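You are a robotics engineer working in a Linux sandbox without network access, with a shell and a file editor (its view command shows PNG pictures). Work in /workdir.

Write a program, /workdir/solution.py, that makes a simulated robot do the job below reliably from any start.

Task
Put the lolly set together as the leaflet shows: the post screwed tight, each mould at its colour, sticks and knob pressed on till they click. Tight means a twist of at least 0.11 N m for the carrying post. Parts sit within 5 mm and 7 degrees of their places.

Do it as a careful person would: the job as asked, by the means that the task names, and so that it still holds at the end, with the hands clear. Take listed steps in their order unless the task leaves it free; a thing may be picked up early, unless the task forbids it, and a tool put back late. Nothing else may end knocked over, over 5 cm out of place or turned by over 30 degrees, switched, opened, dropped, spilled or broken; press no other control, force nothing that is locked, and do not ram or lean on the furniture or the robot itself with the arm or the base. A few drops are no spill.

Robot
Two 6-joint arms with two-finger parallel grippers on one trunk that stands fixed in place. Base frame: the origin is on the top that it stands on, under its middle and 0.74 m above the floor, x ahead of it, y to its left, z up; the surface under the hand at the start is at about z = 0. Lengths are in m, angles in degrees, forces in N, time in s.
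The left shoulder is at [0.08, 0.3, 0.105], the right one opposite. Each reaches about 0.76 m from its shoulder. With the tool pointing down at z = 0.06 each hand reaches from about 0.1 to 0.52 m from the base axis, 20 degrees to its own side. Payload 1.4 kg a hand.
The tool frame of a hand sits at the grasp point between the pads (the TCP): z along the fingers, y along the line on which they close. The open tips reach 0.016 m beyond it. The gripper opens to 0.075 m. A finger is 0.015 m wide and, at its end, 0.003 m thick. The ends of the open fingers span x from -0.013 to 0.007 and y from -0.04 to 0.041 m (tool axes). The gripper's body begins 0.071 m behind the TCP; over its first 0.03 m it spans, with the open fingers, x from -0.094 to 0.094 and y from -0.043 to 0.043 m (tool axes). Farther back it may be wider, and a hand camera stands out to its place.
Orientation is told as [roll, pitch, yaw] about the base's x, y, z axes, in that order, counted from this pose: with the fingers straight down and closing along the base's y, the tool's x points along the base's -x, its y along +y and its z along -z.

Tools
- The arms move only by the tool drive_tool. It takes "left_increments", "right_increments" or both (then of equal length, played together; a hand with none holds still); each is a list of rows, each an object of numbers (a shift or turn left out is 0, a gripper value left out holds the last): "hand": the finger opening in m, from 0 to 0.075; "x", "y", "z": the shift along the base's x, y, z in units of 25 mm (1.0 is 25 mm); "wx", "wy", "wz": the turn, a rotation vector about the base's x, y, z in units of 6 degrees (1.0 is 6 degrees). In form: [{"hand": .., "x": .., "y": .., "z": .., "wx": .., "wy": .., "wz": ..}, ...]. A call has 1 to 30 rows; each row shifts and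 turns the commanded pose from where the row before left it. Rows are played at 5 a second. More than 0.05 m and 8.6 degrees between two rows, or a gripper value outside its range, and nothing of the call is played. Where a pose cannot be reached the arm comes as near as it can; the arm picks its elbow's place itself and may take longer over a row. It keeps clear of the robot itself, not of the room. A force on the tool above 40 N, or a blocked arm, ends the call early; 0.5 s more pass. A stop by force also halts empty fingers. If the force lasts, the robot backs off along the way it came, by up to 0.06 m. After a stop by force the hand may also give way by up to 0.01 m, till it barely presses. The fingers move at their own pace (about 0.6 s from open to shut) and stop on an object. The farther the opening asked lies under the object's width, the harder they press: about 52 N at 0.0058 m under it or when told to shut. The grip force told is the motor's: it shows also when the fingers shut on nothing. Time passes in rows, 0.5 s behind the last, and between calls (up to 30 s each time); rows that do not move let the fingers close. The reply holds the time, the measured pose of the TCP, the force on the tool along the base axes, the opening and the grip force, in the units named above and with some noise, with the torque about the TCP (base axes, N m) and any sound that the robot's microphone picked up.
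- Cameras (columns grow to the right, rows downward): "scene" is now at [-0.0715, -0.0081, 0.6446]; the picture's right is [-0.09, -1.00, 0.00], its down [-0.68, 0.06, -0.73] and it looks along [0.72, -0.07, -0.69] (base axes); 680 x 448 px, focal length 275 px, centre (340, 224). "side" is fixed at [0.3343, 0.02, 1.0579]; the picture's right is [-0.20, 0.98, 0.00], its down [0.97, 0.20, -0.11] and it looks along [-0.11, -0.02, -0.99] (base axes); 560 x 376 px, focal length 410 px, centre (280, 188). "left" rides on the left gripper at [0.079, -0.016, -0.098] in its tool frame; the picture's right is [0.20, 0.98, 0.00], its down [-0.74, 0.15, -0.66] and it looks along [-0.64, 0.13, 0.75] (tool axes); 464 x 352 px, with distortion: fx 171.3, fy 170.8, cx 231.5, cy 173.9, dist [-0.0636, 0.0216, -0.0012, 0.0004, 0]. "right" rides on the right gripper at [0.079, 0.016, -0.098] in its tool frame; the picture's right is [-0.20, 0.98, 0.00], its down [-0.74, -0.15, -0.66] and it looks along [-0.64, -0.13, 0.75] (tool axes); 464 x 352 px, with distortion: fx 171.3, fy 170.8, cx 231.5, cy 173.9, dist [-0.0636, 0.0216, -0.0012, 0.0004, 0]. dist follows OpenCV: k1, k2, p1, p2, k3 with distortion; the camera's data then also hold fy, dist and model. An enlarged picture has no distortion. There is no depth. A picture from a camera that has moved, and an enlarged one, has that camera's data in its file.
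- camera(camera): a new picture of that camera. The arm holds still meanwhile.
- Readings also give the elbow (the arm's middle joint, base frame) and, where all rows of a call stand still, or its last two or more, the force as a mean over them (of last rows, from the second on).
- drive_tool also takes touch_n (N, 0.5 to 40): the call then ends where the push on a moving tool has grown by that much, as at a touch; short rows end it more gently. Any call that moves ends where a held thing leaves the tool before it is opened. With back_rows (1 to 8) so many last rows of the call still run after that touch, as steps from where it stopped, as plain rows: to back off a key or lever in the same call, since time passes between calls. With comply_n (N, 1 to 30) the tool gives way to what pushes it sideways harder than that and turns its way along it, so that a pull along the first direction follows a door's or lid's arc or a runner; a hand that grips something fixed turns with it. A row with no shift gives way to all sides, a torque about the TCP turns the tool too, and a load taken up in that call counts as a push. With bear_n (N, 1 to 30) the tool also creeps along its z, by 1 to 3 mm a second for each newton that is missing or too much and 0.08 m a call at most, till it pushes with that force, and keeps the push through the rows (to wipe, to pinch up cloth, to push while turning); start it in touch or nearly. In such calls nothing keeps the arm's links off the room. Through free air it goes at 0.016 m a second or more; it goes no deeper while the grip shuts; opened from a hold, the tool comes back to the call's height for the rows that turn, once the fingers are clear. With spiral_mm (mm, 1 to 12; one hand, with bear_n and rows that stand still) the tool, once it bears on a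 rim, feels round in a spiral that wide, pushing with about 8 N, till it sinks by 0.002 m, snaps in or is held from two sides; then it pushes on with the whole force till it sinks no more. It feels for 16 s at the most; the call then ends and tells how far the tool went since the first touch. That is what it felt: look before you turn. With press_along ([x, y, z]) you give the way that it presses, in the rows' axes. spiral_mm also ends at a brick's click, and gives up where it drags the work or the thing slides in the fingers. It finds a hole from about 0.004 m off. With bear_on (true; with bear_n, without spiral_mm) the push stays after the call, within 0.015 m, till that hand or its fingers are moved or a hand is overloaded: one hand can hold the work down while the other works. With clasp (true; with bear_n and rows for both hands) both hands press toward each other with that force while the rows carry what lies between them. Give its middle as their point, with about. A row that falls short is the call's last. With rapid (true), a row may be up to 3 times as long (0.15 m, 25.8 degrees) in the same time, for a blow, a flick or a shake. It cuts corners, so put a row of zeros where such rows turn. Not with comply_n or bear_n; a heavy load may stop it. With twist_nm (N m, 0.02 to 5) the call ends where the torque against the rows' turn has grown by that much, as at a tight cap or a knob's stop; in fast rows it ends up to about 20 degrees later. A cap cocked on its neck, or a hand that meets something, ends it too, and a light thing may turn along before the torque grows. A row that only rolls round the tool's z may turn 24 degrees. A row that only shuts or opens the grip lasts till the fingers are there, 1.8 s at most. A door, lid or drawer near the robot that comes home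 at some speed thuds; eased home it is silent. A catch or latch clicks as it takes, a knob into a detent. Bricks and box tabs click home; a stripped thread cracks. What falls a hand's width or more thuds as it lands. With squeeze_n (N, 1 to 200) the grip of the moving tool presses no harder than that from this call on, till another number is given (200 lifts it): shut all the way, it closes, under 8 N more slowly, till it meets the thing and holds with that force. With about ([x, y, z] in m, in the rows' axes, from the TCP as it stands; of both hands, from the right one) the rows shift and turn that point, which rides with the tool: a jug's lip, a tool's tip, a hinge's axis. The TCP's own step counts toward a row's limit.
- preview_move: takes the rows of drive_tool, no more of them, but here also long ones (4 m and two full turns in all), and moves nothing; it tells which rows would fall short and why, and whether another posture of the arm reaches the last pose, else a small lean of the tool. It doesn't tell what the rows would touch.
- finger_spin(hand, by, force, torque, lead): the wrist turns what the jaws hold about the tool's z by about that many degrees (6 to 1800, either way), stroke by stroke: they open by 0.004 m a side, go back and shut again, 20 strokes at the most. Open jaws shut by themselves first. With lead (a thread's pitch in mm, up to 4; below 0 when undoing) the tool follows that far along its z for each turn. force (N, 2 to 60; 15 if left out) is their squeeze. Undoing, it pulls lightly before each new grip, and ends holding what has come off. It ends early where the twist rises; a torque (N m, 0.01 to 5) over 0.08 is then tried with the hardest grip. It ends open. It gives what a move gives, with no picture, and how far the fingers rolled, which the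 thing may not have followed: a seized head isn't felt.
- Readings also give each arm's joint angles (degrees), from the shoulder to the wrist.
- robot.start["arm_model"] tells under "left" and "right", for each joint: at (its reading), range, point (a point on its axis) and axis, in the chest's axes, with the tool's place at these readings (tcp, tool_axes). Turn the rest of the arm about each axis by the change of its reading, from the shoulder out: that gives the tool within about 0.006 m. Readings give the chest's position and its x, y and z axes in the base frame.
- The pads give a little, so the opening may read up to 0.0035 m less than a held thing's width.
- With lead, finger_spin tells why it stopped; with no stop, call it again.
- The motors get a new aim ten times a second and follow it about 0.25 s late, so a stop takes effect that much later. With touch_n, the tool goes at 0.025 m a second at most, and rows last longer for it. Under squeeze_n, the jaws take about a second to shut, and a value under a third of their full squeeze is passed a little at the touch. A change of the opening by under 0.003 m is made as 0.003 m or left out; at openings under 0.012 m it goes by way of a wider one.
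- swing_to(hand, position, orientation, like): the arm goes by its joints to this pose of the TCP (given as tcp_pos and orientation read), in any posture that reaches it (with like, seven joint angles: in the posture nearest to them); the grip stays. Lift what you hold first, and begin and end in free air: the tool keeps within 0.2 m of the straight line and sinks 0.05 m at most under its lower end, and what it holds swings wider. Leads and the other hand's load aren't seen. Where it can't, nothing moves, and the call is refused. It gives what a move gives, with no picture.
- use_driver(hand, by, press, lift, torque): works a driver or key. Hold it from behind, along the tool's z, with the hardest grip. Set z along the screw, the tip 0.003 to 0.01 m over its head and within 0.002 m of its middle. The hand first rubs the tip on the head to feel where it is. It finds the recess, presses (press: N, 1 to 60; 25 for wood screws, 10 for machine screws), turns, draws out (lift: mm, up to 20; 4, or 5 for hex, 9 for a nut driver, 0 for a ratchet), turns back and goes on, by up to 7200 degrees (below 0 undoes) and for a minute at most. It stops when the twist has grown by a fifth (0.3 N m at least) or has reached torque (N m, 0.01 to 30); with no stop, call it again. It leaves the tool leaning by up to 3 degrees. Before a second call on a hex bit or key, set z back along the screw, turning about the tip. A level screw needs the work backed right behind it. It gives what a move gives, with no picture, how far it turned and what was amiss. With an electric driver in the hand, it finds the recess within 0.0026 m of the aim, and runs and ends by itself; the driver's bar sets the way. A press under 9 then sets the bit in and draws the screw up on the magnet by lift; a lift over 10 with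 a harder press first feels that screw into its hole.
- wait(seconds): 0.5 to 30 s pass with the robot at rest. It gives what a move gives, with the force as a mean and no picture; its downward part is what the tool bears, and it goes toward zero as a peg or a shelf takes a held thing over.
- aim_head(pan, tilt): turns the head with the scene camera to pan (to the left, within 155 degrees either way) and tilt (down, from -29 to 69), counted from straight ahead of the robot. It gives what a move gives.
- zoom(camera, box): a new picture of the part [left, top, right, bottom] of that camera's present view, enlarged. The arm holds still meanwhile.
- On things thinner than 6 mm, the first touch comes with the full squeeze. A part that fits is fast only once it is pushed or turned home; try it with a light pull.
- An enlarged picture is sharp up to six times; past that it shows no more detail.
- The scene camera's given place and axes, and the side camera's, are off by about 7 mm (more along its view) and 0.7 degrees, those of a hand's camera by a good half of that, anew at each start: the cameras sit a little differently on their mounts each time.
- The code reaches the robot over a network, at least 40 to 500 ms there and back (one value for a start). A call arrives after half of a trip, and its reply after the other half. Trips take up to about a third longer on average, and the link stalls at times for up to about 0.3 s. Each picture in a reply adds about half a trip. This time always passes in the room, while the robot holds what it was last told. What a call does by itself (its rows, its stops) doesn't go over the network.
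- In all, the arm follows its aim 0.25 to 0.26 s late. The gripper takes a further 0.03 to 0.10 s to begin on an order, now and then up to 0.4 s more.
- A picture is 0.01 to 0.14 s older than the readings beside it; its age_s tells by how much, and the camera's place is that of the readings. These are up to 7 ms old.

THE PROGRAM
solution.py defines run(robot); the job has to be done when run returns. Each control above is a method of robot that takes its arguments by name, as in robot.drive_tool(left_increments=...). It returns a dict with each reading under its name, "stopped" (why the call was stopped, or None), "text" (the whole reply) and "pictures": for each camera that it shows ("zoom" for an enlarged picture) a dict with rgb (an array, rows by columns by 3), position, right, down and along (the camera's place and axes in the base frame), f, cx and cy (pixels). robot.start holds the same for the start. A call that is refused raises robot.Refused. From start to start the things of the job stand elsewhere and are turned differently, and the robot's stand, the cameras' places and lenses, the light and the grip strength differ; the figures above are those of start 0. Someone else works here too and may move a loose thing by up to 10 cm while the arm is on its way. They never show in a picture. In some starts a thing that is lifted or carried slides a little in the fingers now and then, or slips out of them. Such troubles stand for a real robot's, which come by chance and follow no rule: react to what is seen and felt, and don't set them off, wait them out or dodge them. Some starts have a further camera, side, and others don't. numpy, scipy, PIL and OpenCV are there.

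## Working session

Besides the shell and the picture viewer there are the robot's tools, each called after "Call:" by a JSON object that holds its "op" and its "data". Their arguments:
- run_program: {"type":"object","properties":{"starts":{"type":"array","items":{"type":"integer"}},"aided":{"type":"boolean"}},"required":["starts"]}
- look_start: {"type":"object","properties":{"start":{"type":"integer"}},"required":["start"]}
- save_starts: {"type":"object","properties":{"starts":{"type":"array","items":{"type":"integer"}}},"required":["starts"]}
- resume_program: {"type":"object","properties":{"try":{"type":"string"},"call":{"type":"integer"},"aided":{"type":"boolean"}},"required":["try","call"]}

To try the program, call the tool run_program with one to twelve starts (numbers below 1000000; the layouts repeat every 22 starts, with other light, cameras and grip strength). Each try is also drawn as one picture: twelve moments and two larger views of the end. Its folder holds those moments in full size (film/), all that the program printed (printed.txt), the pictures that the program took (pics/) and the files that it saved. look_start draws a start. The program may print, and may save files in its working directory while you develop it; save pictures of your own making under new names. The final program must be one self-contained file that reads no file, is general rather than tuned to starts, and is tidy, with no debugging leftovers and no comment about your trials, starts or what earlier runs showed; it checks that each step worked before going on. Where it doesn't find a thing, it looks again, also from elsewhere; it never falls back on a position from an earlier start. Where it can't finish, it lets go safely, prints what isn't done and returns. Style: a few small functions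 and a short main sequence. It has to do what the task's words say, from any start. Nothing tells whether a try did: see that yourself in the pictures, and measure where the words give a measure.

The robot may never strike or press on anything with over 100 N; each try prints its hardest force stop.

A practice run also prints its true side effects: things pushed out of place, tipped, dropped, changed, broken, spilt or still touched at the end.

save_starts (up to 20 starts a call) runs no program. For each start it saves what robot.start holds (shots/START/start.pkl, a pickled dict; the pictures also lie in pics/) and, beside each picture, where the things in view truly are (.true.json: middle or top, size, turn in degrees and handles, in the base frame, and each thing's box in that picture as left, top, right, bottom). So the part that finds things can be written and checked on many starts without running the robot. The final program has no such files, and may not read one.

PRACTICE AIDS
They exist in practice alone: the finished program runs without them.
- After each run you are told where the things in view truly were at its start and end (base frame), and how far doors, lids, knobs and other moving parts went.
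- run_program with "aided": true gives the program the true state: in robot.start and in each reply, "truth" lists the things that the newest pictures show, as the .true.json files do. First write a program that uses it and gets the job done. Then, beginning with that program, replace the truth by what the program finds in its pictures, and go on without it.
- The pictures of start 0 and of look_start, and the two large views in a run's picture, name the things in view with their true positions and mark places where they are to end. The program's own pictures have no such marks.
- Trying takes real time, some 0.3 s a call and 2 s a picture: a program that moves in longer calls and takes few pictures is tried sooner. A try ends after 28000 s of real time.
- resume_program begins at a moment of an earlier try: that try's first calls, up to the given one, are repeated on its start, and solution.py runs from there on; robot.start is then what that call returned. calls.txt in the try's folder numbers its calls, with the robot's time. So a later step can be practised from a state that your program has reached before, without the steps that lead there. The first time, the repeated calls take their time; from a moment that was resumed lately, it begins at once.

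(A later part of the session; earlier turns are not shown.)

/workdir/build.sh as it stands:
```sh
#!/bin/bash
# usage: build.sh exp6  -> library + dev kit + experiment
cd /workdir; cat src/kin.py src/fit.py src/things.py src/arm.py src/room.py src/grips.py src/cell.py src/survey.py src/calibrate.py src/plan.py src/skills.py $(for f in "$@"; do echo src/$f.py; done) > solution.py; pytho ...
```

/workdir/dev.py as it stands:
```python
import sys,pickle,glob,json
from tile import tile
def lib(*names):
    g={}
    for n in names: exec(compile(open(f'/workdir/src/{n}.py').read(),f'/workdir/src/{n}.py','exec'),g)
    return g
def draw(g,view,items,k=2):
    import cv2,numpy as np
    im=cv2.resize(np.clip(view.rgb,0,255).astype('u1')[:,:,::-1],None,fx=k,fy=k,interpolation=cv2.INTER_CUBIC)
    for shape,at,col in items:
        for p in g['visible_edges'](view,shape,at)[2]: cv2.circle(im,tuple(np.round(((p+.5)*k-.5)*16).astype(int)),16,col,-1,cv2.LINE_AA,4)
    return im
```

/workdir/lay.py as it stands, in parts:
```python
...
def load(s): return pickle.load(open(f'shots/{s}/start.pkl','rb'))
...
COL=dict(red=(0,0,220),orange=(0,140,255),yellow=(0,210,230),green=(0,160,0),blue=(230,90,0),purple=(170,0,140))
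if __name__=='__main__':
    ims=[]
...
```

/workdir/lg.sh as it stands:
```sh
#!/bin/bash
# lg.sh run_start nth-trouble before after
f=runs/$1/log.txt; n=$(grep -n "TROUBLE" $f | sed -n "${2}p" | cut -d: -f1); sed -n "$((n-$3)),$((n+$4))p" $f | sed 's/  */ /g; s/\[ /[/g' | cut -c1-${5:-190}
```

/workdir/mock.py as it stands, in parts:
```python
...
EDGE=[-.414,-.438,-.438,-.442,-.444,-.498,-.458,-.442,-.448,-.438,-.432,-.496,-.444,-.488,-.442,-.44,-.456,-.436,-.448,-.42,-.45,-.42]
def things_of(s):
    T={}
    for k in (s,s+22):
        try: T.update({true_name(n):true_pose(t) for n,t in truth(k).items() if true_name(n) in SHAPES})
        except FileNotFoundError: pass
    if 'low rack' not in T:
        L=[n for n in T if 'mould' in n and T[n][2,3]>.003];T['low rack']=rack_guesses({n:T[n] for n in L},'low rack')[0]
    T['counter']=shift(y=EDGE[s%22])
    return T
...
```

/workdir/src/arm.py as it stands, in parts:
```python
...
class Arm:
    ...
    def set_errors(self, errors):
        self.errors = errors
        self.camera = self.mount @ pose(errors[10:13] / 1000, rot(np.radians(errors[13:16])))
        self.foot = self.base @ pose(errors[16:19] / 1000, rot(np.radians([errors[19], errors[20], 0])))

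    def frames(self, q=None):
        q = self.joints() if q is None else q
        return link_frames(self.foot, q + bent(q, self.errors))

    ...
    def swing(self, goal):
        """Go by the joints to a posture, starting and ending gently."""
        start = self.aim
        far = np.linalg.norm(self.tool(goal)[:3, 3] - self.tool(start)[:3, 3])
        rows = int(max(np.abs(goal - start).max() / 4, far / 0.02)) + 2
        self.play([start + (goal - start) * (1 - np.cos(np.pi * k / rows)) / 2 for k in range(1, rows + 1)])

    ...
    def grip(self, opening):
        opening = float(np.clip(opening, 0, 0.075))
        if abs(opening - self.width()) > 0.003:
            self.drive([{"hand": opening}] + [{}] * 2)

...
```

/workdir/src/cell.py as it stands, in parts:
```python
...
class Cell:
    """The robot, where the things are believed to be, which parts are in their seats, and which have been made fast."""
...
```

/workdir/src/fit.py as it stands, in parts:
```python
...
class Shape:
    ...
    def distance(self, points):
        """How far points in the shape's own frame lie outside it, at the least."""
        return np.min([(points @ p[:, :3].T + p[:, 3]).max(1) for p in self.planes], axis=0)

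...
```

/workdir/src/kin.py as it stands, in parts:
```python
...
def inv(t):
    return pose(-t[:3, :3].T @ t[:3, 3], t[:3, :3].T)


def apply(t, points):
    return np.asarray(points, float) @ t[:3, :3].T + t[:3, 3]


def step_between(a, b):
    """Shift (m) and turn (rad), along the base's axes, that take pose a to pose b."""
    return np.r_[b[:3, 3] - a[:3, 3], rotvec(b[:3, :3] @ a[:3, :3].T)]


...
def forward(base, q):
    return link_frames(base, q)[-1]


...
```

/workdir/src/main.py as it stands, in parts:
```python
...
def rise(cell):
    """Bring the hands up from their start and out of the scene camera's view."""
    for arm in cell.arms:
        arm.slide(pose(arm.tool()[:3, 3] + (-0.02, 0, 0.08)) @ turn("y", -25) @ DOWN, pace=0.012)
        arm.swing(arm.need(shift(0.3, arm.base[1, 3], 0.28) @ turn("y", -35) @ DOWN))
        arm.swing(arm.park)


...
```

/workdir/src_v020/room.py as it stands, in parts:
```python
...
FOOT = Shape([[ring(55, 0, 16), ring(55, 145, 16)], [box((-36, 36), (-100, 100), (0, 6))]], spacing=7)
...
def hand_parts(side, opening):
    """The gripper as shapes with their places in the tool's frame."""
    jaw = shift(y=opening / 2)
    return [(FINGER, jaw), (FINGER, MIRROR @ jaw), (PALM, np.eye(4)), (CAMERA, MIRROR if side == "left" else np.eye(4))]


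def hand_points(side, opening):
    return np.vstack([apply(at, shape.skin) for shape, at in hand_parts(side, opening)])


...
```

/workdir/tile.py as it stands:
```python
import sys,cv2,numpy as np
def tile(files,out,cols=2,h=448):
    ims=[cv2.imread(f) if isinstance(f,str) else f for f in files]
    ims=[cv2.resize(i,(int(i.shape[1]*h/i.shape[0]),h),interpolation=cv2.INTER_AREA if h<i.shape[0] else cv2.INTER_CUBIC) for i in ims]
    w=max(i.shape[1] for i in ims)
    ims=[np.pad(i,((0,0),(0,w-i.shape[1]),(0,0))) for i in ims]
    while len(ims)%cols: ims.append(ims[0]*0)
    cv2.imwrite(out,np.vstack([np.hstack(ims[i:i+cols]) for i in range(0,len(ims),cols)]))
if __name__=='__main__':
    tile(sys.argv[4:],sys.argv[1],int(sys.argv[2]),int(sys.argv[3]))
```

View /tmp/t.jpg

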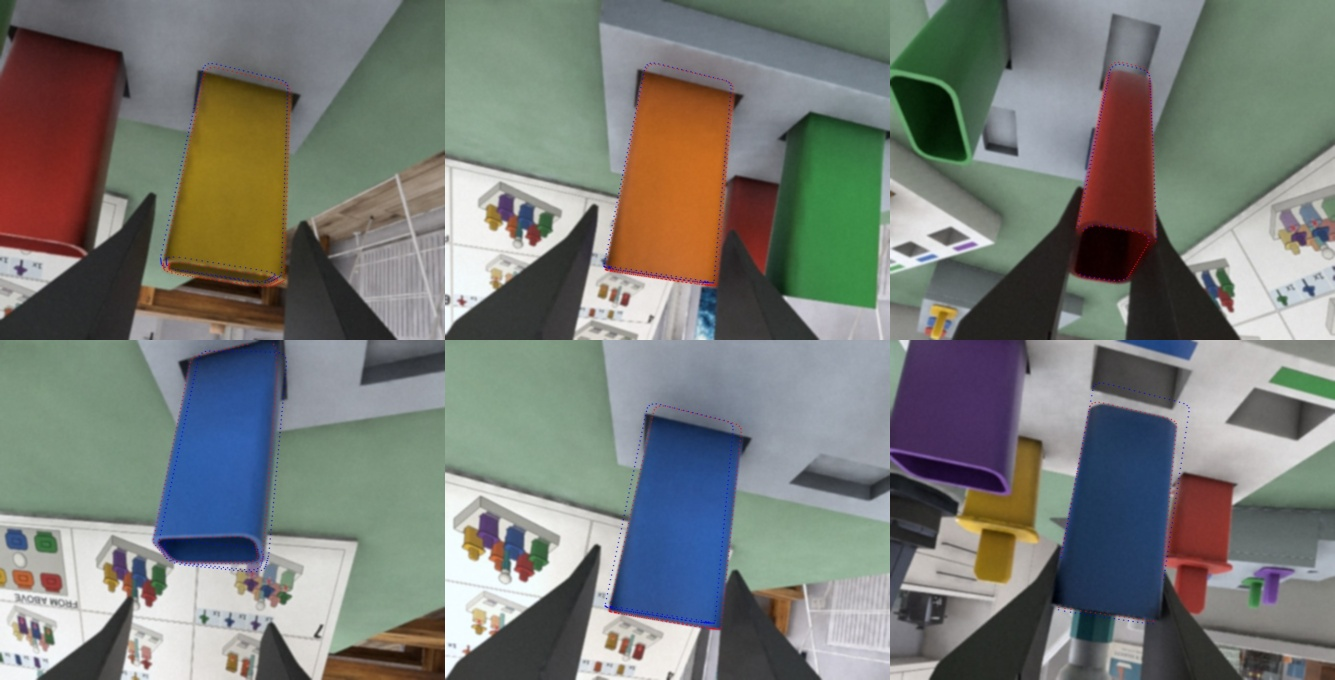

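```bash
cd /workdir && sed -n '546,572p' runs/025_start29/log.txt | sed 's/  */ /g; s/\[ /[/g' | cut -c1-170; echo; sed -n '859,879p' runs/025_start29/log.txt | sed 's/  */ /g; s/\[ /[/g' | cut -c1-170; python tile.py /tmp/t.jpg 4 300 runs/025_start29/d{100,103,108,123}*
```

```text
1621.4 #740 fit hand1 blue mould pic 100 share 0.80 n 122/153 moved [-0.0 -0.1 -0.0 | -0.6 1.9 0.0] vs truth [4.7 -0.2 -0.3 | 3.0 1.1 177.8]
1621.4 #740 > DELIVER left:blue mould
1621.4 #741 fit hand1 stand pic 101 share 1.00 n 352/352 moved [0.8 1.0 0.0 | -0.0 -0.0 -0.1] vs truth [4.3 0.1 0.1 | 0.0 -0.0 -0.4]
1621.4 #741 > INSERT left:blue mould
1621.4 #741 route l 3 0.1s [-28. 11. 97. 80. 47. 90.]
1636.0 #747 fit hand10 blue mould pic 102 share 0.85 n 93/110 moved [-3.5 -5.3 0.1 | -7.3 4.7 0.0] vs truth [2.1 -2.3 -0.2 | 1.3 -0.2 -1.4]
1636.0 #748 fit hand1 stand pic 103 share 0.98 n 243/248 moved [-0.3 0.0 -0.2 | 0.0 0.0 -0.0] vs truth [4.0 0.1 -0.2 | 0.0 0.0 -0.4]
1636.0 #748 > LOWER left:blue mould (272.2 68.6 5.8 y149.6 t0.0) 0.0280 0.0060
1638.7 #749 slid l z132 [-0.9 -1.0 0.1 | -0.1 -0.1 -0.0] F[2.3 -0.9 -0.1] M[0.02 0.03 -0.03] dq[0.21 0.23 -0.26 0.37 -0.07 0.28] w44.5 push 0
1641.4 #750 slid l z117 [-1.0 -0.0 1.1 | -0.1 -0.0 0.2] F[-1.4 -0.1 -0.2] M[0.01 0. 0. ] dq[0.05 0.41 -0.26 0.19 -0.09 0.37] w44.5 push 0
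1652.5 #754 > SINK left:blue mould (274.3 71.9 82.1 y58.7 t131.7) 0
1655.2 #755 slid l z111 [-0.2 -0.0 0.5 | -0.1 -0.2 -0.1] F[1.1 1.3 0.6] M[0.05 0.03 -0.01] dq[0.01 0.23 -0.15 0.12 -0.02 -0.1 ] w44.5 push 0
1658.0 #756 slid l z104 [0.6 -0.3 2.1 | -0.3 -0.4 -0.1] F[0.8 0.4 -0.6] M[0.01 0.03 0.02] dq[-0.05 0.26 0.14 -0.05 -0.09 -0.17] w44.5 push 0
1660.5 #757 slid l z99 [0.1 0.4 0.2 | -0.3 -0.3 -0.0] F[1.1 0.2 1.2] M[-0.01 0. -0.02] dq[-0.11 0.26 -0.31 0.26 -0.11 -0.19] w44.5 push 0
1663.3 #758 slid l z93 [0.8 -0.3 3.7 | -0.2 -0.4 -0.1] F[-0.6 1.2 0.6] M[0.13 -0.03 -0.03] dq[-0.02 0.33 0.46 -0.41 0. -0.11] w44.5 push 0
1665.7 #759 slid l z89 [0.5 -0.3 6.1 | -0.2 -0.6 -0.0] F[0.5 0.2 3.9] M[0.52 -0.21 -0.04] dq[0.05 0.71 0.62 -0.63 0.11 0.06] w44.5 push 0
1665.7 #759 > SINK left:blue mould (274.3 71.9 82.1 y58.7 t131.7) 2.5000
1667.8 #760 slid l z88 [1.1 -0.0 6.5 | -0.0 -1.0 -0.0] F[0.1 -1.1 6.7] M[0.58 -0.26 -0.08] dq[0.11 1.43 0.98 -0.89 -1.07 0.25] w44.5 push 2
1669.0 #761 slid l z99 [-0.7 0.4 -1.5 | 0.1 0.2 -0.0] F[-0.3 0.7 -1. ] M[0.03 0. 0.02] dq[-0.01 -0.07 -0.27 0.1 -0.02 -0.05] w44.5 push 0
1671.8 #762 slid l z117 [-0.7 1.2 -1.7 | 0.2 0.1 -0.1] F[-0.2 1.3 -0.3] M[0.03 0.02 0. ] dq[-0.08 -0.01 -0.33 -0.02 0.14 -0.26] w44.5 push 0
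1682.8 #766 > SINK left:blue mould (275.6 70.4 82.1 y58.7 t131.7) 0
1685.6 #767 slid l z110 [0.6 0.0 2.3 | -0.2 -0.4 -0.1] F[0.4 0.4 0.1] M[-0.03 -0.01 0.01] dq[-0.06 0.29 0.18 -0.13 -0. -0.16] w44.5 push 0
1688.1 #768 slid l z105 [0.0 -0.4 3.0 | -0.1 -0.2 0.2] F[2.3 -0.2 1.5] M[0.04 0.03 -0.02] dq[0.07 0.35 0.29 -0.19 0.02 0.35] w44.5 push 0
1690.7 #769 slid l z101 [-0.9 0.1 1.5 | 0.1 -0.2 -0.0] F[-0.2 0.8 -0.5] M[0.01 -0.06 0. ] dq[0.12 0.36 -0.02 -0.1 0.13 0.17] w44.5 push 0
1693.2 #770 slid l z96 [-0.3 0.0 3.5 | -0.0 -0.1 0.2] F[0.1 0.4 0. ] M[-0.03 0.02 -0.01] dq[0.03 0.44 0.29 -0.39 0.01 0.32] w44.5 push 0
1695.6 #771 slid l z92 [-0.5 0.4 3.3 | -0.1 -0.3 0.0] F[1.5 -0.5 2.6] M[0.28 -0.1 -0.07] dq[-0. 0.56 0.13 -0.36 0.07 0.01] w44.5 push 0
1698.0 #772 slid l z88 [-0.4 0.2 6.1 | 0.1 -0.5 0.1] F[1.3 0.2 3.8] M[0.45 -0.2 -0.08] dq[0.16 0.85 0.53 -0.68 0.35 0.39] w44.5 push 0

2430.9 #1078 fit hand1 blue mould pic 121 share 0.84 n 93/111 moved [0.1 -0.1 0.0 | 0.1 -0.1 0.0] vs truth [3.3 -1.7 0.1 | 0.2 -0.1 -0.8]
2430.9 #1079 fit hand1 stand pic 122 share 0.98 n 244/250 moved [0.1 0.1 -0.1 | -0.0 0.0 0.1] vs truth [3.8 -0.2 -0.1 | -0.0 0.0 0.3]
2430.9 #1079 > LOWER left:blue mould (277.6 71.5 5.9 y150.3 t0.0) 0.0280 0.0060
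2433.4 #1080 slid l z132 [-0.1 -0.2 -0.3 | -0.1 0.1 -0.3] F[0.8 0.5 -0.6] M[0.04 0.04 0.02] dq[0.01 -0.22 0.15 -0.27 -0.08 -0.41] w44.5 push 0
2436.2 #1081 slid l z117 [-0.7 -0.6 1.1 | -0.2 -0.0 -0.1] F[-0.9 0.5 -0.8] M[0.02 0.04 0. ] dq[0.06 0.1 0.06 -0.14 -0.19 -0.14] w44.5 push 0
2441.7 #1083 > SINK left:blue mould (279.0 74.4 82.5 y59.1 t132.7) 0
2444.5 #1084 slid l z111 [-1.0 0.6 1.0 | 0.1 -0.2 -0.2] F[-1.6 0.4 -0.6] M[0.03 0.01 -0.01] dq[0.09 0.27 -0.02 -0.26 0.22 -0.2 ] w44.5 push 0
2447.2 #1085 slid l z105 [0.2 0.3 1.8 | -0.1 -0.2 -0.2] F[-0.9 -0.5 0.2] M[-0.03 -0.03 0.02] dq[-0.05 0.12 0.29 -0.43 0.04 -0.34] w44.5 push 0
2449.8 #1086 slid l z99 [0.6 -0.3 1.3 | 0.0 -0.3 -0.4] F[0.7 -0.5 1.3] M[0. 0.01 -0.01] dq[0.07 -0.08 0.46 -0.44 0.16 -0.47] w44.5 push 0
2452.4 #1087 slid l z94 [-0.3 0.1 2.1 | -0.1 -0.1 -0.3] F[-0.1 -0.8 1.4] M[0. 0.02 0. ] dq[-0.03 0.11 0.32 -0.58 -0.06 -0.44] w44.5 push 0
2454.9 #1088 slid l z89 [0.6 -0.1 3.6 | -0.2 -0.4 -0.2] F[1.4 -1. 0.4] M[0.13 -0.01 0.01] dq[-0.05 0.29 0.48 -0.57 -0.04 -0.32] w44.5 push 0
2457.3 #1089 slid l z85 [0.0 -0.6 6.7 | -0.2 -0.5 -0.4] F[-0.4 1. 1.3] M[0.22 -0.12 0. ] dq[0.13 0.51 0.99 -1.24 0.09 -0.42] w44.5 push 0
2457.3 #1089 > SINK left:blue mould (279.0 74.4 82.5 y59.1 t132.7) 2.5000
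2459.5 #1090 slid l z85 [1.7 0.2 4.9 | 0.5 -0.9 -0.1] F[1.2 -1.1 5.3] M[0.45 -0.19 -0.07] dq[0.21 1.02 1.25 -1.03 -0.62 0.29] w44.5 push 2
2461.8 #1091 slid l z83 [2.4 0.6 5.3 | 0.8 -1.5 -0.5] F[-0.1 -0.9 6.1] M[0.66 -0.27 -0.1 ] dq[0.35 1.09 1.45 -1.21 -0.05 -0.09] w44.5 push 2
2461.8 #1091 < lower (279.0 74.4 82.5 y59.1 t132.7) 67.9s
2461.8 #1091 > LET_GO left:blue mould
2468.1 #1094 slid l z133 [-1.2 0.8 -1.7 | 0.2 0.3 -0.1] F[-0.9 0.1 -1. ] M[0.02 -0.02 0.04] dq[0.01 -0.1 -0.25 -0.15 0.09 -0.19] w62.4 push 0
2470.9 #1096 fit hand1 blue mould pic 123 share 0.85 n 130/153 moved [-2.0 -1.6 -6.5 | -1.3 1.8 0.3] vs truth [2.1 -3.0 -0.6 | -0.4 0.2 -0.1]
2470.9 #1096 > FETCH green mould
2470.9 #1096 > BEST_STATION [green mould]
```

View /tmp/t.jpg

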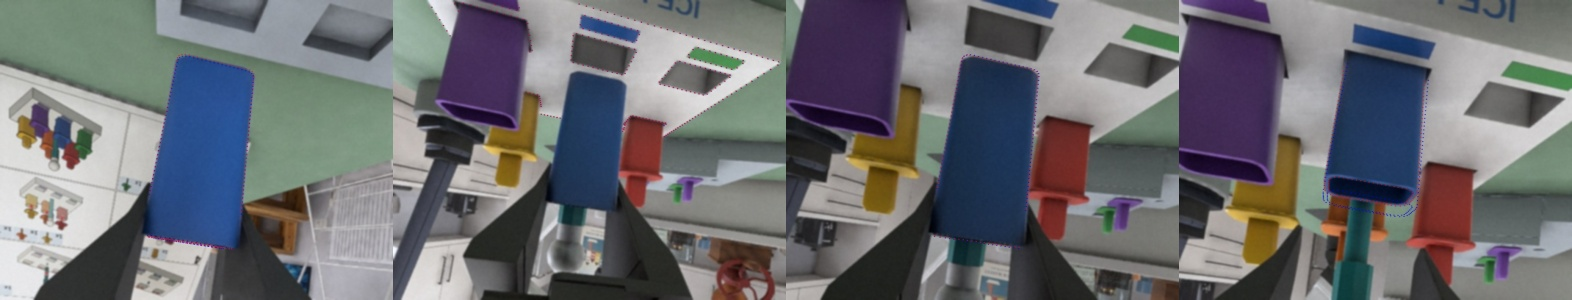

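```bash
cd /workdir && ./lg.sh 025_start33 2 8 2 420; grep -h "REPLY" runs/02[05]_*/log.txt | grep -v "'heard': 'snap'}" | sed 's/^ *[0-9.]* #[0-9]* *//' | sed 's/[0-9.]\+/N/g' | sort | uniq -c | sort -rn | cut -c1-260 | head; grep -l preview src/*.py; python fl.py 11 2>&1 | tail -12; cat fl.py
```

```text
1606.2 #684 > FETCH red stick
1606.2 #684 > BEST_STATION [red stick]
1606.2 #684 > BEST_WAYSTATION red stick [right tilt90 w10 cost9.0 right tilt90 w10 cost9.1 right tilt90 w10 cost9.7]
1606.2 #684 < best_waystation [(173.0 -116.0 17.1 y-120.0 t108.0) right tilt90 w10 cost10.7] 2.4s
1606.2 #684 > TAKE red stick right tilt90 w10 cost10.7
1616.2 #685 route r 2 0.1s [-19. -51. 148. 68. 11. -86.]
1625.7 #689 fit hand1 red stick pic 88 share 0.80 n 160/200 moved [-3.2 3.8 -0.2 | -0.5 -1.2 -0.1] vs truth [-2.1 -1.8 -0.5 | -0.5 -1.2 0.1]
1627.2 #690 REPLY drive_tool None {'right hand out of reach, approached as far as the arm can': "row 2 (row 2: the arm would meet the robot's body; short by 0.005 m and 1.0 degrees)"}
1627.2 #690 TROUBLE in take the right arm was held up: out of reach
1627.2 #690 > GET_BEARINGS 
1627.2 #690 > FREE_HAND left:None
     12 REPLY drive_tool stopped in row N (right hand): the force on the tool passed its limit at N N (the readings are from after the stop); the commanded pose is now the measured one {}
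     11 REPLY drive_tool None {'right hand out of reach, approached as far as the arm can': "row N (row N: the arm would meet the robot's body; short by N m and N degrees)"}
      1 REPLY drive_tool stopped in row N (left hand): the arm was blocked; the commanded pose is now the measured one {}
      1 REPLY drive_tool None {'heard': 'thud, thud, thud, thud'}
      1 REPLY drive_tool None {'heard': 'thud'}
src/devkit.py
src/exp6.py
Traceback (most recent call last):
  File "/workdir/fl.py", line 3, in <module>
    name=next(n for n,t in cell.things.items() if 'stick' in n and tilt_of(t)>30)
StopIteration
from mock import *
s=int(sys.argv[1]);cell=Cell(types.SimpleNamespace(start=load(s)));cell.things=things_of(s)
name=next(n for n,t in cell.things.items() if 'stick' in n and tilt_of(t)>30)
print([ '%.0f'%(np.linalg.norm(g.tools[0][:2,3])*1000) for g in KINDS['stick'].grips if g.cost==9])
t=time.time()
for o in options(cell,name,cell.things[name],cell.things):
    tool=cell.things[name]@o.hold;q=o.arm.solve(tool);print(o.arm.side,'w%.0f'%(o.grip.width*1000),'cost %.1f'%o.cost,'tilt %.0f'%tilt_of(tool@DOWN),q.round(),'gap %.1f'%(1000*cell.room(o.arm,name).clearance(q,both_openings(o.arm.side,round(o.grip.width,4)),.03)))
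print(time.time()-t)
```

```bash
cd /workdir && grep -n -B3 -A6 preview src/exp6.py | cut -c1-220; cat > src/exp13.py <<'EOF'

def run(robot):
    cell=Cell(robot);rise(cell);rng=np.random.default_rng(int(abs(robot.start['right_tcp_pos'][0])*1e4));out=[]
    arm=cell.arms[1];q0=np.array([-10,-10,90,70,0,0.]);arm.swing(q0);arm.grip(0.03)
    t=time.time()
    for k in range(500):
        while True:
            q=rng.uniform((-100,-75,120,20,-50,-115),(100,30,174,87,50,115))
            p=forward(arm.base,q)[:3,3]-arm.base[:3,3]
            if np.hypot(*p[:2])<0.15 and 0<p[2]<0.2: break
        mid=np.r_[q[0],q0[1:4],q[4:]]
        qs=[q0+(mid-q0)*a for a in np.linspace(0,1,7)[1:]]+[mid+(q-mid)*a for a in np.r_[.2,.35,np.linspace(.45,1,22)]]
        rows=[];at=arm.order
        for x in qs:
            s=step_between(at,forward(arm.base,x));at=forward(arm.base,x)
            rows.append(dict(zip(("x","y","z","wx","wy","wz"),np.r_[s[:3]/.025,np.degrees(s[3:])/6].tolist())))
        try: r=robot.preview_move(right_increments=rows)
        except robot.Refused as e: out.append((qs,'REFUSED '+str(e)));continue
        out.append((qs,r['text']))
        if time.time()-t>400: break
    pickle.dump(out,open('prev.pkl','wb'));print(len(out),out[0][1][:600])
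EOF
./build.sh main devkit exp13
```

```text
19-    S=calibrate([L,R],things);log('stand vs truth',D(TRUTH['stand'],S));log(L.errors);log(R.errors)
20-    pickle.dump((L.errors,R.errors,L.white,R.white),open('cal.pkl','wb'))
21-    R.grip(0.02)
22:    log(robot.preview_move(right_increments=[{'z':0.01}])['text'])
23-    for tilt in (0,45,-25):
24-        T=tool_at((.19,-.08,.03),60,tilt)
25-        go(R,things,shift(z=.03)@T);R.slide(T,shake=1);R.settle(T);log('tilt',tilt,'at',D(T,R.tool()))
26-        for z in range(27,-14,-4):
27-            R.slide(shift(z=(z-30)/1000)@T,shake=1);r=R.reply
28-            log(' z',z,D(shift(z=-.03)@T,R.tool()),r['right_wrist_force'],inverse(R.base,R.order)-R.joints())
```

Call:
{"op": "run_program", "data": {"starts": [10]}}

```text
start 10: the program ran to its end; ended at 128 s after 508 calls; force stops 0; side effects: none; picture: runs/026_start10/film.png
truly, at the start (base frame, m): lolly stand middle [0.391, 0.044, 0.023], turned 180.0 degrees; red lolly mould middle [0.398, 0.26, 0.049], turned -84.0 degrees; orange lolly mould middle [0.325, 0.178, 0.049], turned -84.0 degrees; yellow lolly mould middle [0.39, 0.333, 0.049], turned -84.0 degrees; green lolly mould middle [0.318, 0.252, 0.049], turned -84.0 degrees; blue lolly mould middle [0.405, 0.186, 0.049], turned -84.0 degrees; purple lolly mould middle [0.311, 0.325, 0.049], turned -84.0 degrees; carrying post middle [0.434, -0.341, 0.072], turned -95.0 degrees; ball knob middle [0.443, -0.253, 0.056], turned -95.0 degrees; red lolly stick middle [0.269, -0.356, 0.056], turned -95.0 degrees; orange lolly stick middle [0.349, -0.364, 0.056], turned -95.0 degrees; yellow lolly stick middle [0.283, -0.209, 0.056], turned -95.0 degrees; green lolly stick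 middle [0.356, -0.29, 0.056], turned -95.0 degrees; blue lolly stick middle [0.276, -0.283, 0.056], turned -95.0 degrees; purple lolly stick middle [0.363, -0.216, 0.056], turned -95.0 degrees; tall drainer middle [0.361, -0.29, 0.032], turned -95.0 degrees
truly, at the end (base frame, m): lolly stand middle [0.391, 0.044, 0.023], turned 180.0 degrees; red lolly mould middle [0.398, 0.26, 0.049], turned -84.0 degrees; orange lolly mould middle [0.325, 0.178, 0.049], turned -84.0 degrees; yellow lolly mould middle [0.39, 0.333, 0.049], turned -84.0 degrees; green lolly mould middle [0.318, 0.252, 0.049], turned -84.0 degrees; blue lolly mould middle [0.405, 0.186, 0.049], turned -84.0 degrees; purple lolly mould middle [0.311, 0.325, 0.049], turned -84.0 degrees; carrying post middle [0.434, -0.341, 0.072], turned -95.0 degrees; ball knob middle [0.443, -0.253, 0.056], turned -95.0 degrees; red lolly stick middle [0.269, -0.356, 0.056], turned -95.0 degrees; orange lolly stick middle [0.349, -0.364, 0.056], turned -95.0 degrees; yellow lolly stick middle [0.283, -0.209, 0.056], turned -95.0 degrees; green lolly stick middle [0.356, -0.29, 0.056], turned -95.0 degrees; blue lolly stick middle [0.276, -0.283, 0.056], turned -95.0 degrees; purple lolly stick middle [0.363, -0.216, 0.056], turned -95.0 degrees; coffee beans jar middle [0.4, -0.54, 0.22], turned 90.0 degrees
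500 right hand would fall short: row 26, 27, 28, 29, 30 (row 26: the arm would meet the robot's body; short by 0.009 m and 0.0 degrees; no clear posture reaches the last pose from here)
```

```bash
cd /workdir && cat > sc.py <<'EOF'
from dev import *
import numpy as np,re,collections,types
from lay import load
g=lib('kin','fit','things','arm','room','grips','cell');globals().update(g)
out=pickle.load(open('runs/026_start10/prev.pkl','rb'))
print(collections.Counter(re.sub(r'[\d.]+(, [\d.]+)*','N',t)[:130] for _,t in out).most_common(8))
arm=Cell(types.SimpleNamespace(start=load(10))).arms[1];arm.set_errors(np.zeros(21));hand=hand_points('right',.03)
def feats(q):
    fr=arm.frames(q);tool=fr[-1];pts=apply(tool,hand);sh,el,wr,ce=(f[:3,3] for f in fr[:4]);k=np.linspace(0,1,30)[:,None]
    up=sh+(el-sh)*k;loc=apply(inv(arm.base),pts)
    f=[FOOT.distance(loc).min(),cdist(pts,up).min()]
    i=np.argmin(FOOT.distance(loc));j=cdist(pts,up).min(1).argmin()
    return np.array(f)*1000,hand[i]*1000,loc[i]*1000,hand[j]*1000,np.linalg.norm((ce-arm.base[:3,3])[:2])*1000,tool
B=[];OK=[]
for qs,t in out:
    m=re.search(r"row (\d+): the arm would meet the robot's body; short by ([\d.]+)",t)
    if m: k=int(m.group(1))-1;B.append((qs[k-1],qs[k]));OK+=qs[8:k:3]
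    elif 'short' not in t: OK+=qs[8::3]
if __name__=='__main__':
    print(len(B),len(OK))
    for a,b in B[:40]:
        f=feats(b);print(b.round().astype(int),f[0].round(),'hand',f[1].round(),'at',f[2].round(),'up',f[3].round(),'%.0f'%f[4])
    F=np.array([feats(b)[0] for a,b in B]);G=np.array([feats(q)[0] for q in OK])
    print(np.percentile(F,[0,10,50,90,100],axis=0).round().T);print(np.percentile(G,[0,1,10,50],axis=0).round().T)
EOF
python sc.py
```

```text
[("right hand would fall short: row N (row N: the arm would meet the robot's body; short by N m and N degrees; no clear posture reach", 394), ('every row is in reach', 104), ("right hand would fall short: row N (row N: the arm would meet the robot's body; short by N m and N degrees; another posture of the", 2)]
396 2498
[ -55  -50  158   55   13 -102] [10. 46.] hand [-80.  43. -96.] at [ 45. -47.  99.] up [-80.  43. -96.] 91
[ 55  11 137  71  15  24] [ 3. 41.] hand [ 7. 17. 16.] at [41. 41. 10.] up [105.  -3. -93.] 205
[ 94   9 130  69  18   6] [11. 37.] hand [ 5. 17. 16.] at [ 26. 111.  16.] up [108.   7. -96.] 234
[-38  20 147  67 -27  15] [-7. 41.] hand [  9. -38. -53.] at [48.  2. 70.] up [ 10. -43. -77.] 163
[ 12  -2 135  62  39  22] [-3. 32.] hand [108.   7. -96.] at [ 48.  16. 120.] up [108.   7. -96.] 210
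[ 96  -9 111  76 -24 -44] [ 62. 111.] hand [108.  32. -96.] at [ 37. 111. 197.] up [ 108.   35. -106.] 233
[-97   0 137  72  43  -1] [13. 18.] hand [ 74.  35. -96.] at [-31. -54. 158.] up [ 108.   35. -120.] 197
[-70 -32 151  51   0 -50] [17. 63.] hand [ 7. 22. -5.] at [  16. -117.   22.] up [ 10.  43. -96.] 136
[-94  13 135  77  22 -17] [25. 37.] hand [  8.  26. -16.] at [-52. -60.  76.] up [ 108.   35. -120.] 205
[-89 -17 131  80 -34 -25] [33. 19.] hand [105.  -3. -93.] at [-13. -22. 178.] up [108.  26. -96.] 174
[ -5   4 138  83  17 100] [-12.  51.] hand [  7. -17.  16.] at [41. -6. 32.] up [-12. -34. -37.] 183
[-60 -27 130  82 -39 -30] [29. 17.] hand [105.  -3. -93.] at [ -6. -15. 174.] up [108.  26. -96.] 147
[ 31  -8 146  71  19 -98] [ 8. 46.] hand [-97.  43. -66.] at [47. 42. 89.] up [-92.  43. -66.] 157
[ 91  -3  98  73 -37 -95] [180. 232.] hand [  3.  26. -17.] at [-54. 280. 185.] up [-63.  43. -96.] 270
[-31   0 140  78 -15  22] [-1. 37.] hand [  8. -30. -26.] at [54.  2. 91.] up [  9. -35. -40.] 177
[-71 -33 135  60 -45 -22] [-7. 37.] hand [105.   7. -93.] at [ 30. -36. 137.] up [ 108.   35. -133.] 152
[ 96 -10  90  70 -47  58] [178. 205.] hand [ -1. -43. -68.] at [-103.  210.  323.] up [ 105.   -3. -130.] 242
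[-87   9 131  73 -44 -39] [ 1. 27.] hand [108.  26. -96.] at [ -2. -56. 141.] up [108.  32. -96.] 224
[ -86   -8  137   76    2 -102] [24. 75.] hand [ 7. 15. 16.] at [ -50. -106.   30.] up [-62.  36. -44.] 181
[ 10 -33 141  77 -20 109] [-0. 44.] hand [-97. -43. -66.] at [ 53.  10. 133.] up [-97. -43. -66.] 122
[-83  -5 139  74 -16  27] [19. 56.] hand [  9. -35. -40.] at [ 36. -64.  96.] up [  9. -35. -40.] 180
[ 14 -14 134  67 -26 -30] [-3. 25.] hand [105.  13. -93.] at [ 46. -13. 142.] up [108.  32. -96.] 188
[ 39 -21 138  74  -6  13] [15. 40.] hand [  7. -17.  16.] at [44. 54. 52.] up [105.  -3. -93.] 157
[-20  -9 139  79  -5 -63] [-7. 41.] hand [ 7. 17. 16.] at [ 33. -35.  46.] up [  9.  34. -38.] 168
[ 31 -13 148  64 -45  -4] [-2. 17.] hand [ 68.  -3. -93.] at [ -1.  51. 143.] up [ 105.   -3. -130.] 151
[-82 -22 136  80  45  54] [-10.  35.] hand [105.  -3. -93.] at [ 35. -26. 123.] up [105.  -3. -93.] 150
[-55 -28 135  81   1  41] [ 3. 44.] hand [  9. -38. -53.] at [ 37. -44. 146.] up [  8. -26. -16.] 137
[ 72  14 127  77  12  72] [ 16. 103.] hand [ -7. -15.  16.] at [40. 98. 22.] up [  9. -34. -38.] 239
[ 96 -10  90  70 -20 104] [179. 242.] hand [-97. -43. -96.] at [-12. 235. 306.] up [ -44.  -29. -170.] 242
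[ 48 -60 144  73  -7  50] [-7. 43.] hand [  5. -43. -66.] at [  8.  42. 138.] up [  5. -43. -66.] 59
[ 86  14 137  56  32   1] [-4. 29.] hand [108.  32. -96.] at [ 12.  49. 111.] up [108.  32. -96.] 219
[ 40   1 133  67  45  17] [-5. 30.] hand [108.  32. -96.] at [ 36.  35. 126.] up [108.  26. -96.] 214
[ 89 -10  90  70 -28  17] [146. 149.] hand [105.  -3. -93.] at [-67. 142. 291.] up [ 105.   -3. -130.] 242
[ 41 -50 144  83  39 101] [-8. 37.] hand [ 10. -43. -77.] at [ 40.  22. 134.] up [ 10. -43. -68.] 71
[-51   3 147  61  38 -26] [13. 49.] hand [-62.  36. -44.] at [  34. -112.   19.] up [  93.   35. -133.] 170
[ 49 -25 138  79  10  73] [12. 50.] hand [ 10. -43. -68.] at [ 25.  62. 142.] up [  9. -34. -38.] 141
[-86   0 142  67  23 -32] [20. 65.] hand [-20.  17.   2.] at [-56. -88.  26.] up [  93.   35. -133.] 184
[-71 -12 133  65 -18 -10] [ 7. 31.] hand [ 88.  -3. -93.] at [ 18. -57. 152.] up [108.   7. -96.] 198
[-98 -17 128  86  40  21] [39. 21.] hand [ 68.  32. -93.] at [ -1. -53. 184.] up [108.   7. -96.] 171
[ 66 -42 149  48  10  20] [-9. 38.] hand [ 105.   -3. -130.] at [-31.  34. 118.] up [  96.   -3. -111.] 127
[[-28. -12.   4.  31. 184.]
 [ 14.  24.  42.  89. 244.]]
[[-20.  -6.  13.  50.]
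 [ 17.  28.  48.  92.]]
```

```bash
cd /workdir && cat > sc2.py <<'EOF'
from sc import *
def feats2(q):
    fr=arm.frames(q);tool=fr[-1];pts=apply(tool,hand);sh,el,wr,ce=(f[:3,3] for f in fr[:4]);k=np.linspace(0,1,30)[:,None]
    loc=apply(inv(arm.base),pts)*1000;r=np.hypot(loc[:,0],loc[:,1])
    def cyl(R,H): return np.where(loc[:,2]>H,np.hypot(np.maximum(r-R,0),loc[:,2]-H),r-R).min()
    plate=np.linalg.norm(np.maximum(np.abs(loc-(0,0,3))-(36,100,3),0),axis=1).min()
    up=apply(inv(fr[0]),pts)*1000;updist=np.linalg.norm(np.c_[up[:,:2],up[:,2]-np.clip(up[:,2],0,264)],axis=1)
    return cyl(55,145),plate,updist.min(),cyl(40,70)
B2=[(a,b) for a,b in B if b[0]<80]
F=np.array([feats2(b) for a,b in B2]);G=np.array([feats2(q) for q in OK if q[0]<80]);print(len(F),len(G))
print('33:',np.round(feats2(np.array([-19,-51,148,68,11,-86.]))))
for th in [(5,10,35),(10,15,40),(15,20,40),(15,25,45),(20,25,45),(20,30,50),(25,30,50),(15,25,60),(10,25,60),(5,25,60)]:
    print(th,'missed',(F[:,:3]>th).all(1).sum(),'ok rejected %.2f'%(~(G[:,:3]>th).all(1)).mean())
for f,(a,b) in zip(F,B2):
    if (f[:3]>(15,25,40)).all(): print(b.round(),f.round(),feats(b)[1:3])
EOF
python sc2.py | tail -32
```

```text
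(10, 25, 60) missed 25 ok rejected 0.22
(5, 25, 60) missed 25 ok rejected 0.22
[-83.  -5. 139.  74. -16.  27.] [18. 39. 56. 35.] (array([  9., -35., -40.]), array([ 35.51793027, -63.98260486,  95.66751559]))
[-71.  -4. 137.  78.  37.  60.] [20. 30. 61. 51.] (array([104.66666667,  -3.        , -93.        ]), array([ 70.53236085, -26.27877225, 107.03193328]))
[-90.   3. 129.  77.  21.  73.] [50. 29. 94. 65.] (array([ 7., 15., 16.]), array([ -15.95109238, -126.89206784,   17.83109377]))
[ 67. -23. 156.  53. -39.  52.] [28. 30. 68. 53.] (array([-83. , -29. , -47.8]), array([ 12.90739125, 125.32948929,  31.27744307]))
[ 77.   6. 128.  73.   1.  41.] [ 53.  29. 101.  68.] (array([ -7.22222222, -15.        ,  16.        ]), array([ 18.56885323, 116.90878988,  29.62901655]))
[ 46.  -0. 139.  75. -22.  52.] [41. 42. 78. 56.] (array([-16.09090909,  15.        ,   7.27272727]), array([ -0.49618373, 135.97984689,  41.98296086]))
[  79.  -17.  138.   79.   -3. -102.] [27. 31. 62. 46.] (array([  7.        , -17.14285714,  16.        ]), array([ 57.91830031, 112.81297935,  31.99579038]))
[ 54.   9. 137.  75. -25.  43.] [47. 38. 83. 62.] (array([-80.66666667, -15.        , -46.93333333]), array([ 62.87597285, 117.46071089,  36.50391318]))
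[ 19.  12. 138.  73. -29.  23.] [34. 32. 71. 52.] (array([-36.54545455, -25.45454545, -14.54545455]), array([65.21882783, 81.69741215, 35.48617301]))
[-30. -10. 136.  77.   5. -64.] [34. 40. 72. 49.] (array([ -4.42857143, -17.14285714,  16.        ]), array([  63.51228228, -103.74469623,   37.05804409]))
[ 67.   8. 138.  71. -22.  95.] [37. 34. 77. 53.] (array([-92.33333333,  21.53333333, -51.26666667]), array([ 55.67421833, 122.80385701,  27.89239805]))
[-52. -13. 134.  74.  10. -23.] [33. 45. 44. 53.] (array([ 68.        ,  31.83333333, -93.        ]), array([ 11.29927597, -59.29191311, 177.18435545]))
[-98. -14. 136.  69.  11.  44.] [41. 33. 78. 60.] (array([ 7.        , 17.14285714, 16.        ]), array([  -6.41701737, -122.22777615,   30.83456224]))
[ 28.  -8. 140.  71. -20.  23.] [26. 31. 62. 45.] (array([  9.61538462, -38.69230769, -57.23076923]), array([ 56.86183489,  58.16218293, 105.71792754]))
[-86. -27. 151.  61. -32.  69.] [32. 48. 69. 52.] (array([-35.05263158, -43.        , -96.        ]), array([ 36.94699572, -78.65164734, 120.74281867]))
[-62.   1. 140.  71.  -4.  64.] [18. 28. 70. 33.] (array([ -9.    , -17.1875,  16.    ]), array([ 61.60970999, -38.99888268,  18.36181833]))
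[-92.  -1. 140.  58.  40.  48.] [21. 37. 74. 36.] (array([104.66666667,  -3.        , -93.        ]), array([ 35.39959452, -67.39093357,  60.55491165]))
[ 32. -14. 149.  61. -33.  37.] [21. 29. 61. 47.] (array([ 10., -43., -96.]), array([ 37.02450825,  66.31415365, 119.8338077 ]))
[-98. -10. 131.  77.  16.  70.] [48. 44. 84. 63.] (array([ 7.        , 17.14285714, 16.        ]), array([ -17.27550677, -131.38102409,   38.0061645 ]))
[ 61.   3. 143.  73. -40. 112.] [22. 31. 60. 43.] (array([-97.        , -43.        , -67.57894737]), array([ -2.07656517,  76.73666429, 102.76243382]))
[ 69.  -3. 140.  74. -20.  64.] [39. 41. 77. 54.] (array([-10.18181818,  15.        ,  14.54545455]), array([-56.06902629, 127.0402317 ,  33.53208157]))
[ 57.   9. 140.  82. -45.  33.] [47. 41. 80. 64.] (array([-97., -15., -53.]), array([ 22.52886736, 128.11381623,  41.79768284]))
[ 58.   4. 128.  80.  -2.  66.] [52. 41. 98. 67.] (array([-7.22222222, 15.        , 16.        ]), array([ 28.58793571, 131.69845268,  32.31605124]))
[-95. -17. 139.  75.  27.  95.] [35. 28. 71. 53.] (array([ 5.22222222, 15.        , 16.        ]), array([ -50.27444806, -120.76649222,   25.88347795]))
[-79.   6. 129.  81.   2. -82.] [50. 35. 97. 65.] (array([ -7.22222222, -15.        ,  16.        ]), array([ -18.62049068, -129.93887462,   24.97513751]))
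[-59.  -6. 133.  71.  12.  20.] [16. 29. 42. 60.] (array([ 94.66666667,   6.5       , -93.        ]), array([ 59.45049427, -26.29943976, 158.03253122]))
[ 80.  -3. 104.  70. -27. 110.] [180. 227. 210. 226.] (array([-97., -43., -96.]), array([ 39.61291702, 220.00075296, 220.67035053]))
[-51. -22. 138.  80.  35.  98.] [28. 49. 66. 57.] (array([ 10.        , -43.        , -67.57894737]), array([ 46.83567644, -69.05180901, 124.28755837]))
[-77.   2. 128.  76.  -4.   8.] [41. 40. 43. 56.] (array([ 74.66666667,   3.33333333, -93.        ]), array([ 43.65644099, -79.05206742, 179.63250196]))
[-36. -19. 139.  80.   5. -77.] [20. 41. 56. 38.] (array([-36.93548387,  34.03225806, -37.41935484]), array([ 53.21127084, -53.12281265, 107.1551461 ]))
```

```bash
cd /workdir && python sc2.py 2>&1| sed -n '2,13p'; grep -h "TRUTH\|red stick" runs/025_start33/log.txt | head -3 | cut -c1-200; sed -i 's/^def things_of(s):/def things_of(s):\n    T=_things_of(s)\n    if s%22==11: T["red stick"]=true_pose(dict(name="red lolly stick",centre=[.15,-.42,.02],yaw=-111,tilt=108))\n    return T\ndef _things_of(s):/' mock.py; for s in 5 11 13 3; do echo L$s; python fl.py $s | tail -n +2 | head -9; done
```

```text
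353 2398
33: [ 8. 68. 53. 53.]
(5, 10, 35) missed 86 ok rejected 0.07
(10, 15, 40) missed 61 ok rejected 0.11
(15, 20, 40) missed 45 ok rejected 0.14
(15, 25, 45) missed 27 ok rejected 0.15
(20, 25, 45) missed 25 ok rejected 0.18
(20, 30, 50) missed 19 ok rejected 0.21
(25, 30, 50) missed 16 ok rejected 0.23
(15, 25, 60) missed 25 ok rejected 0.23
(10, 25, 60) missed 25 ok rejected 0.22
(5, 25, 60) missed 25 ok rejected 0.22
  15.2 #25 LOCATE failed red stick 32 (152.5 -412.1 17.4 y-111.0 t108.0)
  15.2 #25 fit lost red stick pic 13 share 0.44 n 54/122 moved [-3.1 0.4 -0.0 | 0.0 -0.0 -4.7] vs truth [8.8 -8.8 -5.8 | 15.7 29.7 -13.4]
 237.9 #113 > LOOK_AROUND  red stick
L5
right w10 cost 9.6 tilt 18 [-84. -37. 150.  56. -14.  36.] gap 8.6
0.15230154991149902
L11
right w10 cost 9.3 tilt 21 [-76. -45. 152.  54.  -8.  38.] gap 11.0
0.14487981796264648
L13
right w11 cost 4.4 tilt 38 [-66. -42. 156.  40. -29. -45.] gap 4.4
right w11 cost 6.1 tilt 38 [-68. -43. 155.  43. -29. -47.] gap 8.3
right w11 cost 6.7 tilt 28 [-58. -36. 150.  45. -19. -40.] gap 4.9
0.1403217315673828
L3
right w10 cost 10.1 tilt 38 [-38. -44. 156.  33. -16. -38.] gap 12.1
right w10 cost 10.5 tilt 48 [-49. -53. 163.  30. -29. -44.] gap 12.8
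right w10 cost 11.2 tilt 38 [-47. -36. 152.  36. -27. -42.] gap 3.9
2.1784920692443848
```

```bash
cd /workdir && cat > sc3.py <<'EOF'
from sc import *
B2=[(a,b) for a,b in B if b[0]<78];OK2=[q for q in OK if q[0]<78]+[a for a,b in B2]
def parts(q,op):
    fr=arm.frames(q);tool=fr[-1];res=[]
    for grp in ([0,1],[2],[3]):
        hp=hand_parts('right',op);pts=apply(tool,np.vstack([apply(hp[i][1],hp[i][0].skin) for i in grp]))
        loc=apply(inv(arm.base),pts)*1000;r=np.hypot(loc[:,0],loc[:,1])
        cyl=np.where(loc[:,2]>145,np.hypot(np.maximum(r-55,0),loc[:,2]-145),r-55).min()
        plate=np.linalg.norm(np.maximum(np.abs(loc-(0,0,3))-(36,100,3),0),axis=1).min()
        up=apply(inv(fr[0]),pts)*1000;ud=np.linalg.norm(np.c_[up[:,:2],up[:,2]-np.clip(up[:,2],0,264)],axis=1).min()
        res+=[cyl,plate,ud]
    return res
np.set_printoptions(precision=0,suppress=True,linewidth=200)
for op in (.03,.075):
    F=np.array([parts(b,op) for a,b in B2]);G=np.array([parts(q,op) for q in OK2])
    lo=np.percentile(G,0.2,axis=0);print(op,'min ok (finger cyl plate up | palm | camera)',lo)
    ex=(F-lo).min(1);print(' excess of failing',np.percentile(ex,[10,25,50,75,90,95,99]));print(' which',np.bincount((F-lo).argmin(1)))
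    for d in (0,5,10,15,20,25): print('  +',d,'missed',(ex>d).sum(),'ok rejected %.2f'%((G-lo).min(1)<d).mean())
EOF
python sc3.py | tail -n +2
```

```text
0.03 min ok (finger cyl plate up | palm | camera) [-16.   0.  45. -15.   7.  40. -22.   2.  19.]
 excess of failing [-5. -2.  3. 10. 22. 26. 36.]
 which [ 14  48 105  13   7  39  32   3  87]
  + 0 missed 228 ok rejected 0.02
  + 5 missed 142 ok rejected 0.06
  + 10 missed 91 ok rejected 0.11
  + 15 missed 64 ok rejected 0.16
  + 20 missed 46 ok rejected 0.21
  + 25 missed 19 ok rejected 0.25
0.075 min ok (finger cyl plate up | palm | camera) [-33.   0.  25. -15.   7.  40. -22.   2.  19.]
 excess of failing [-4. -1.  4. 11. 24. 31. 40.]
 which [13 55 77 13  3 58 31  3 95]
  + 0 missed 244 ok rejected 0.02
  + 5 missed 162 ok rejected 0.05
  + 10 missed 104 ok rejected 0.10
  + 15 missed 68 ok rejected 0.16
  + 20 missed 49 ok rejected 0.20
  + 25 missed 31 ok rejected 0.25
```

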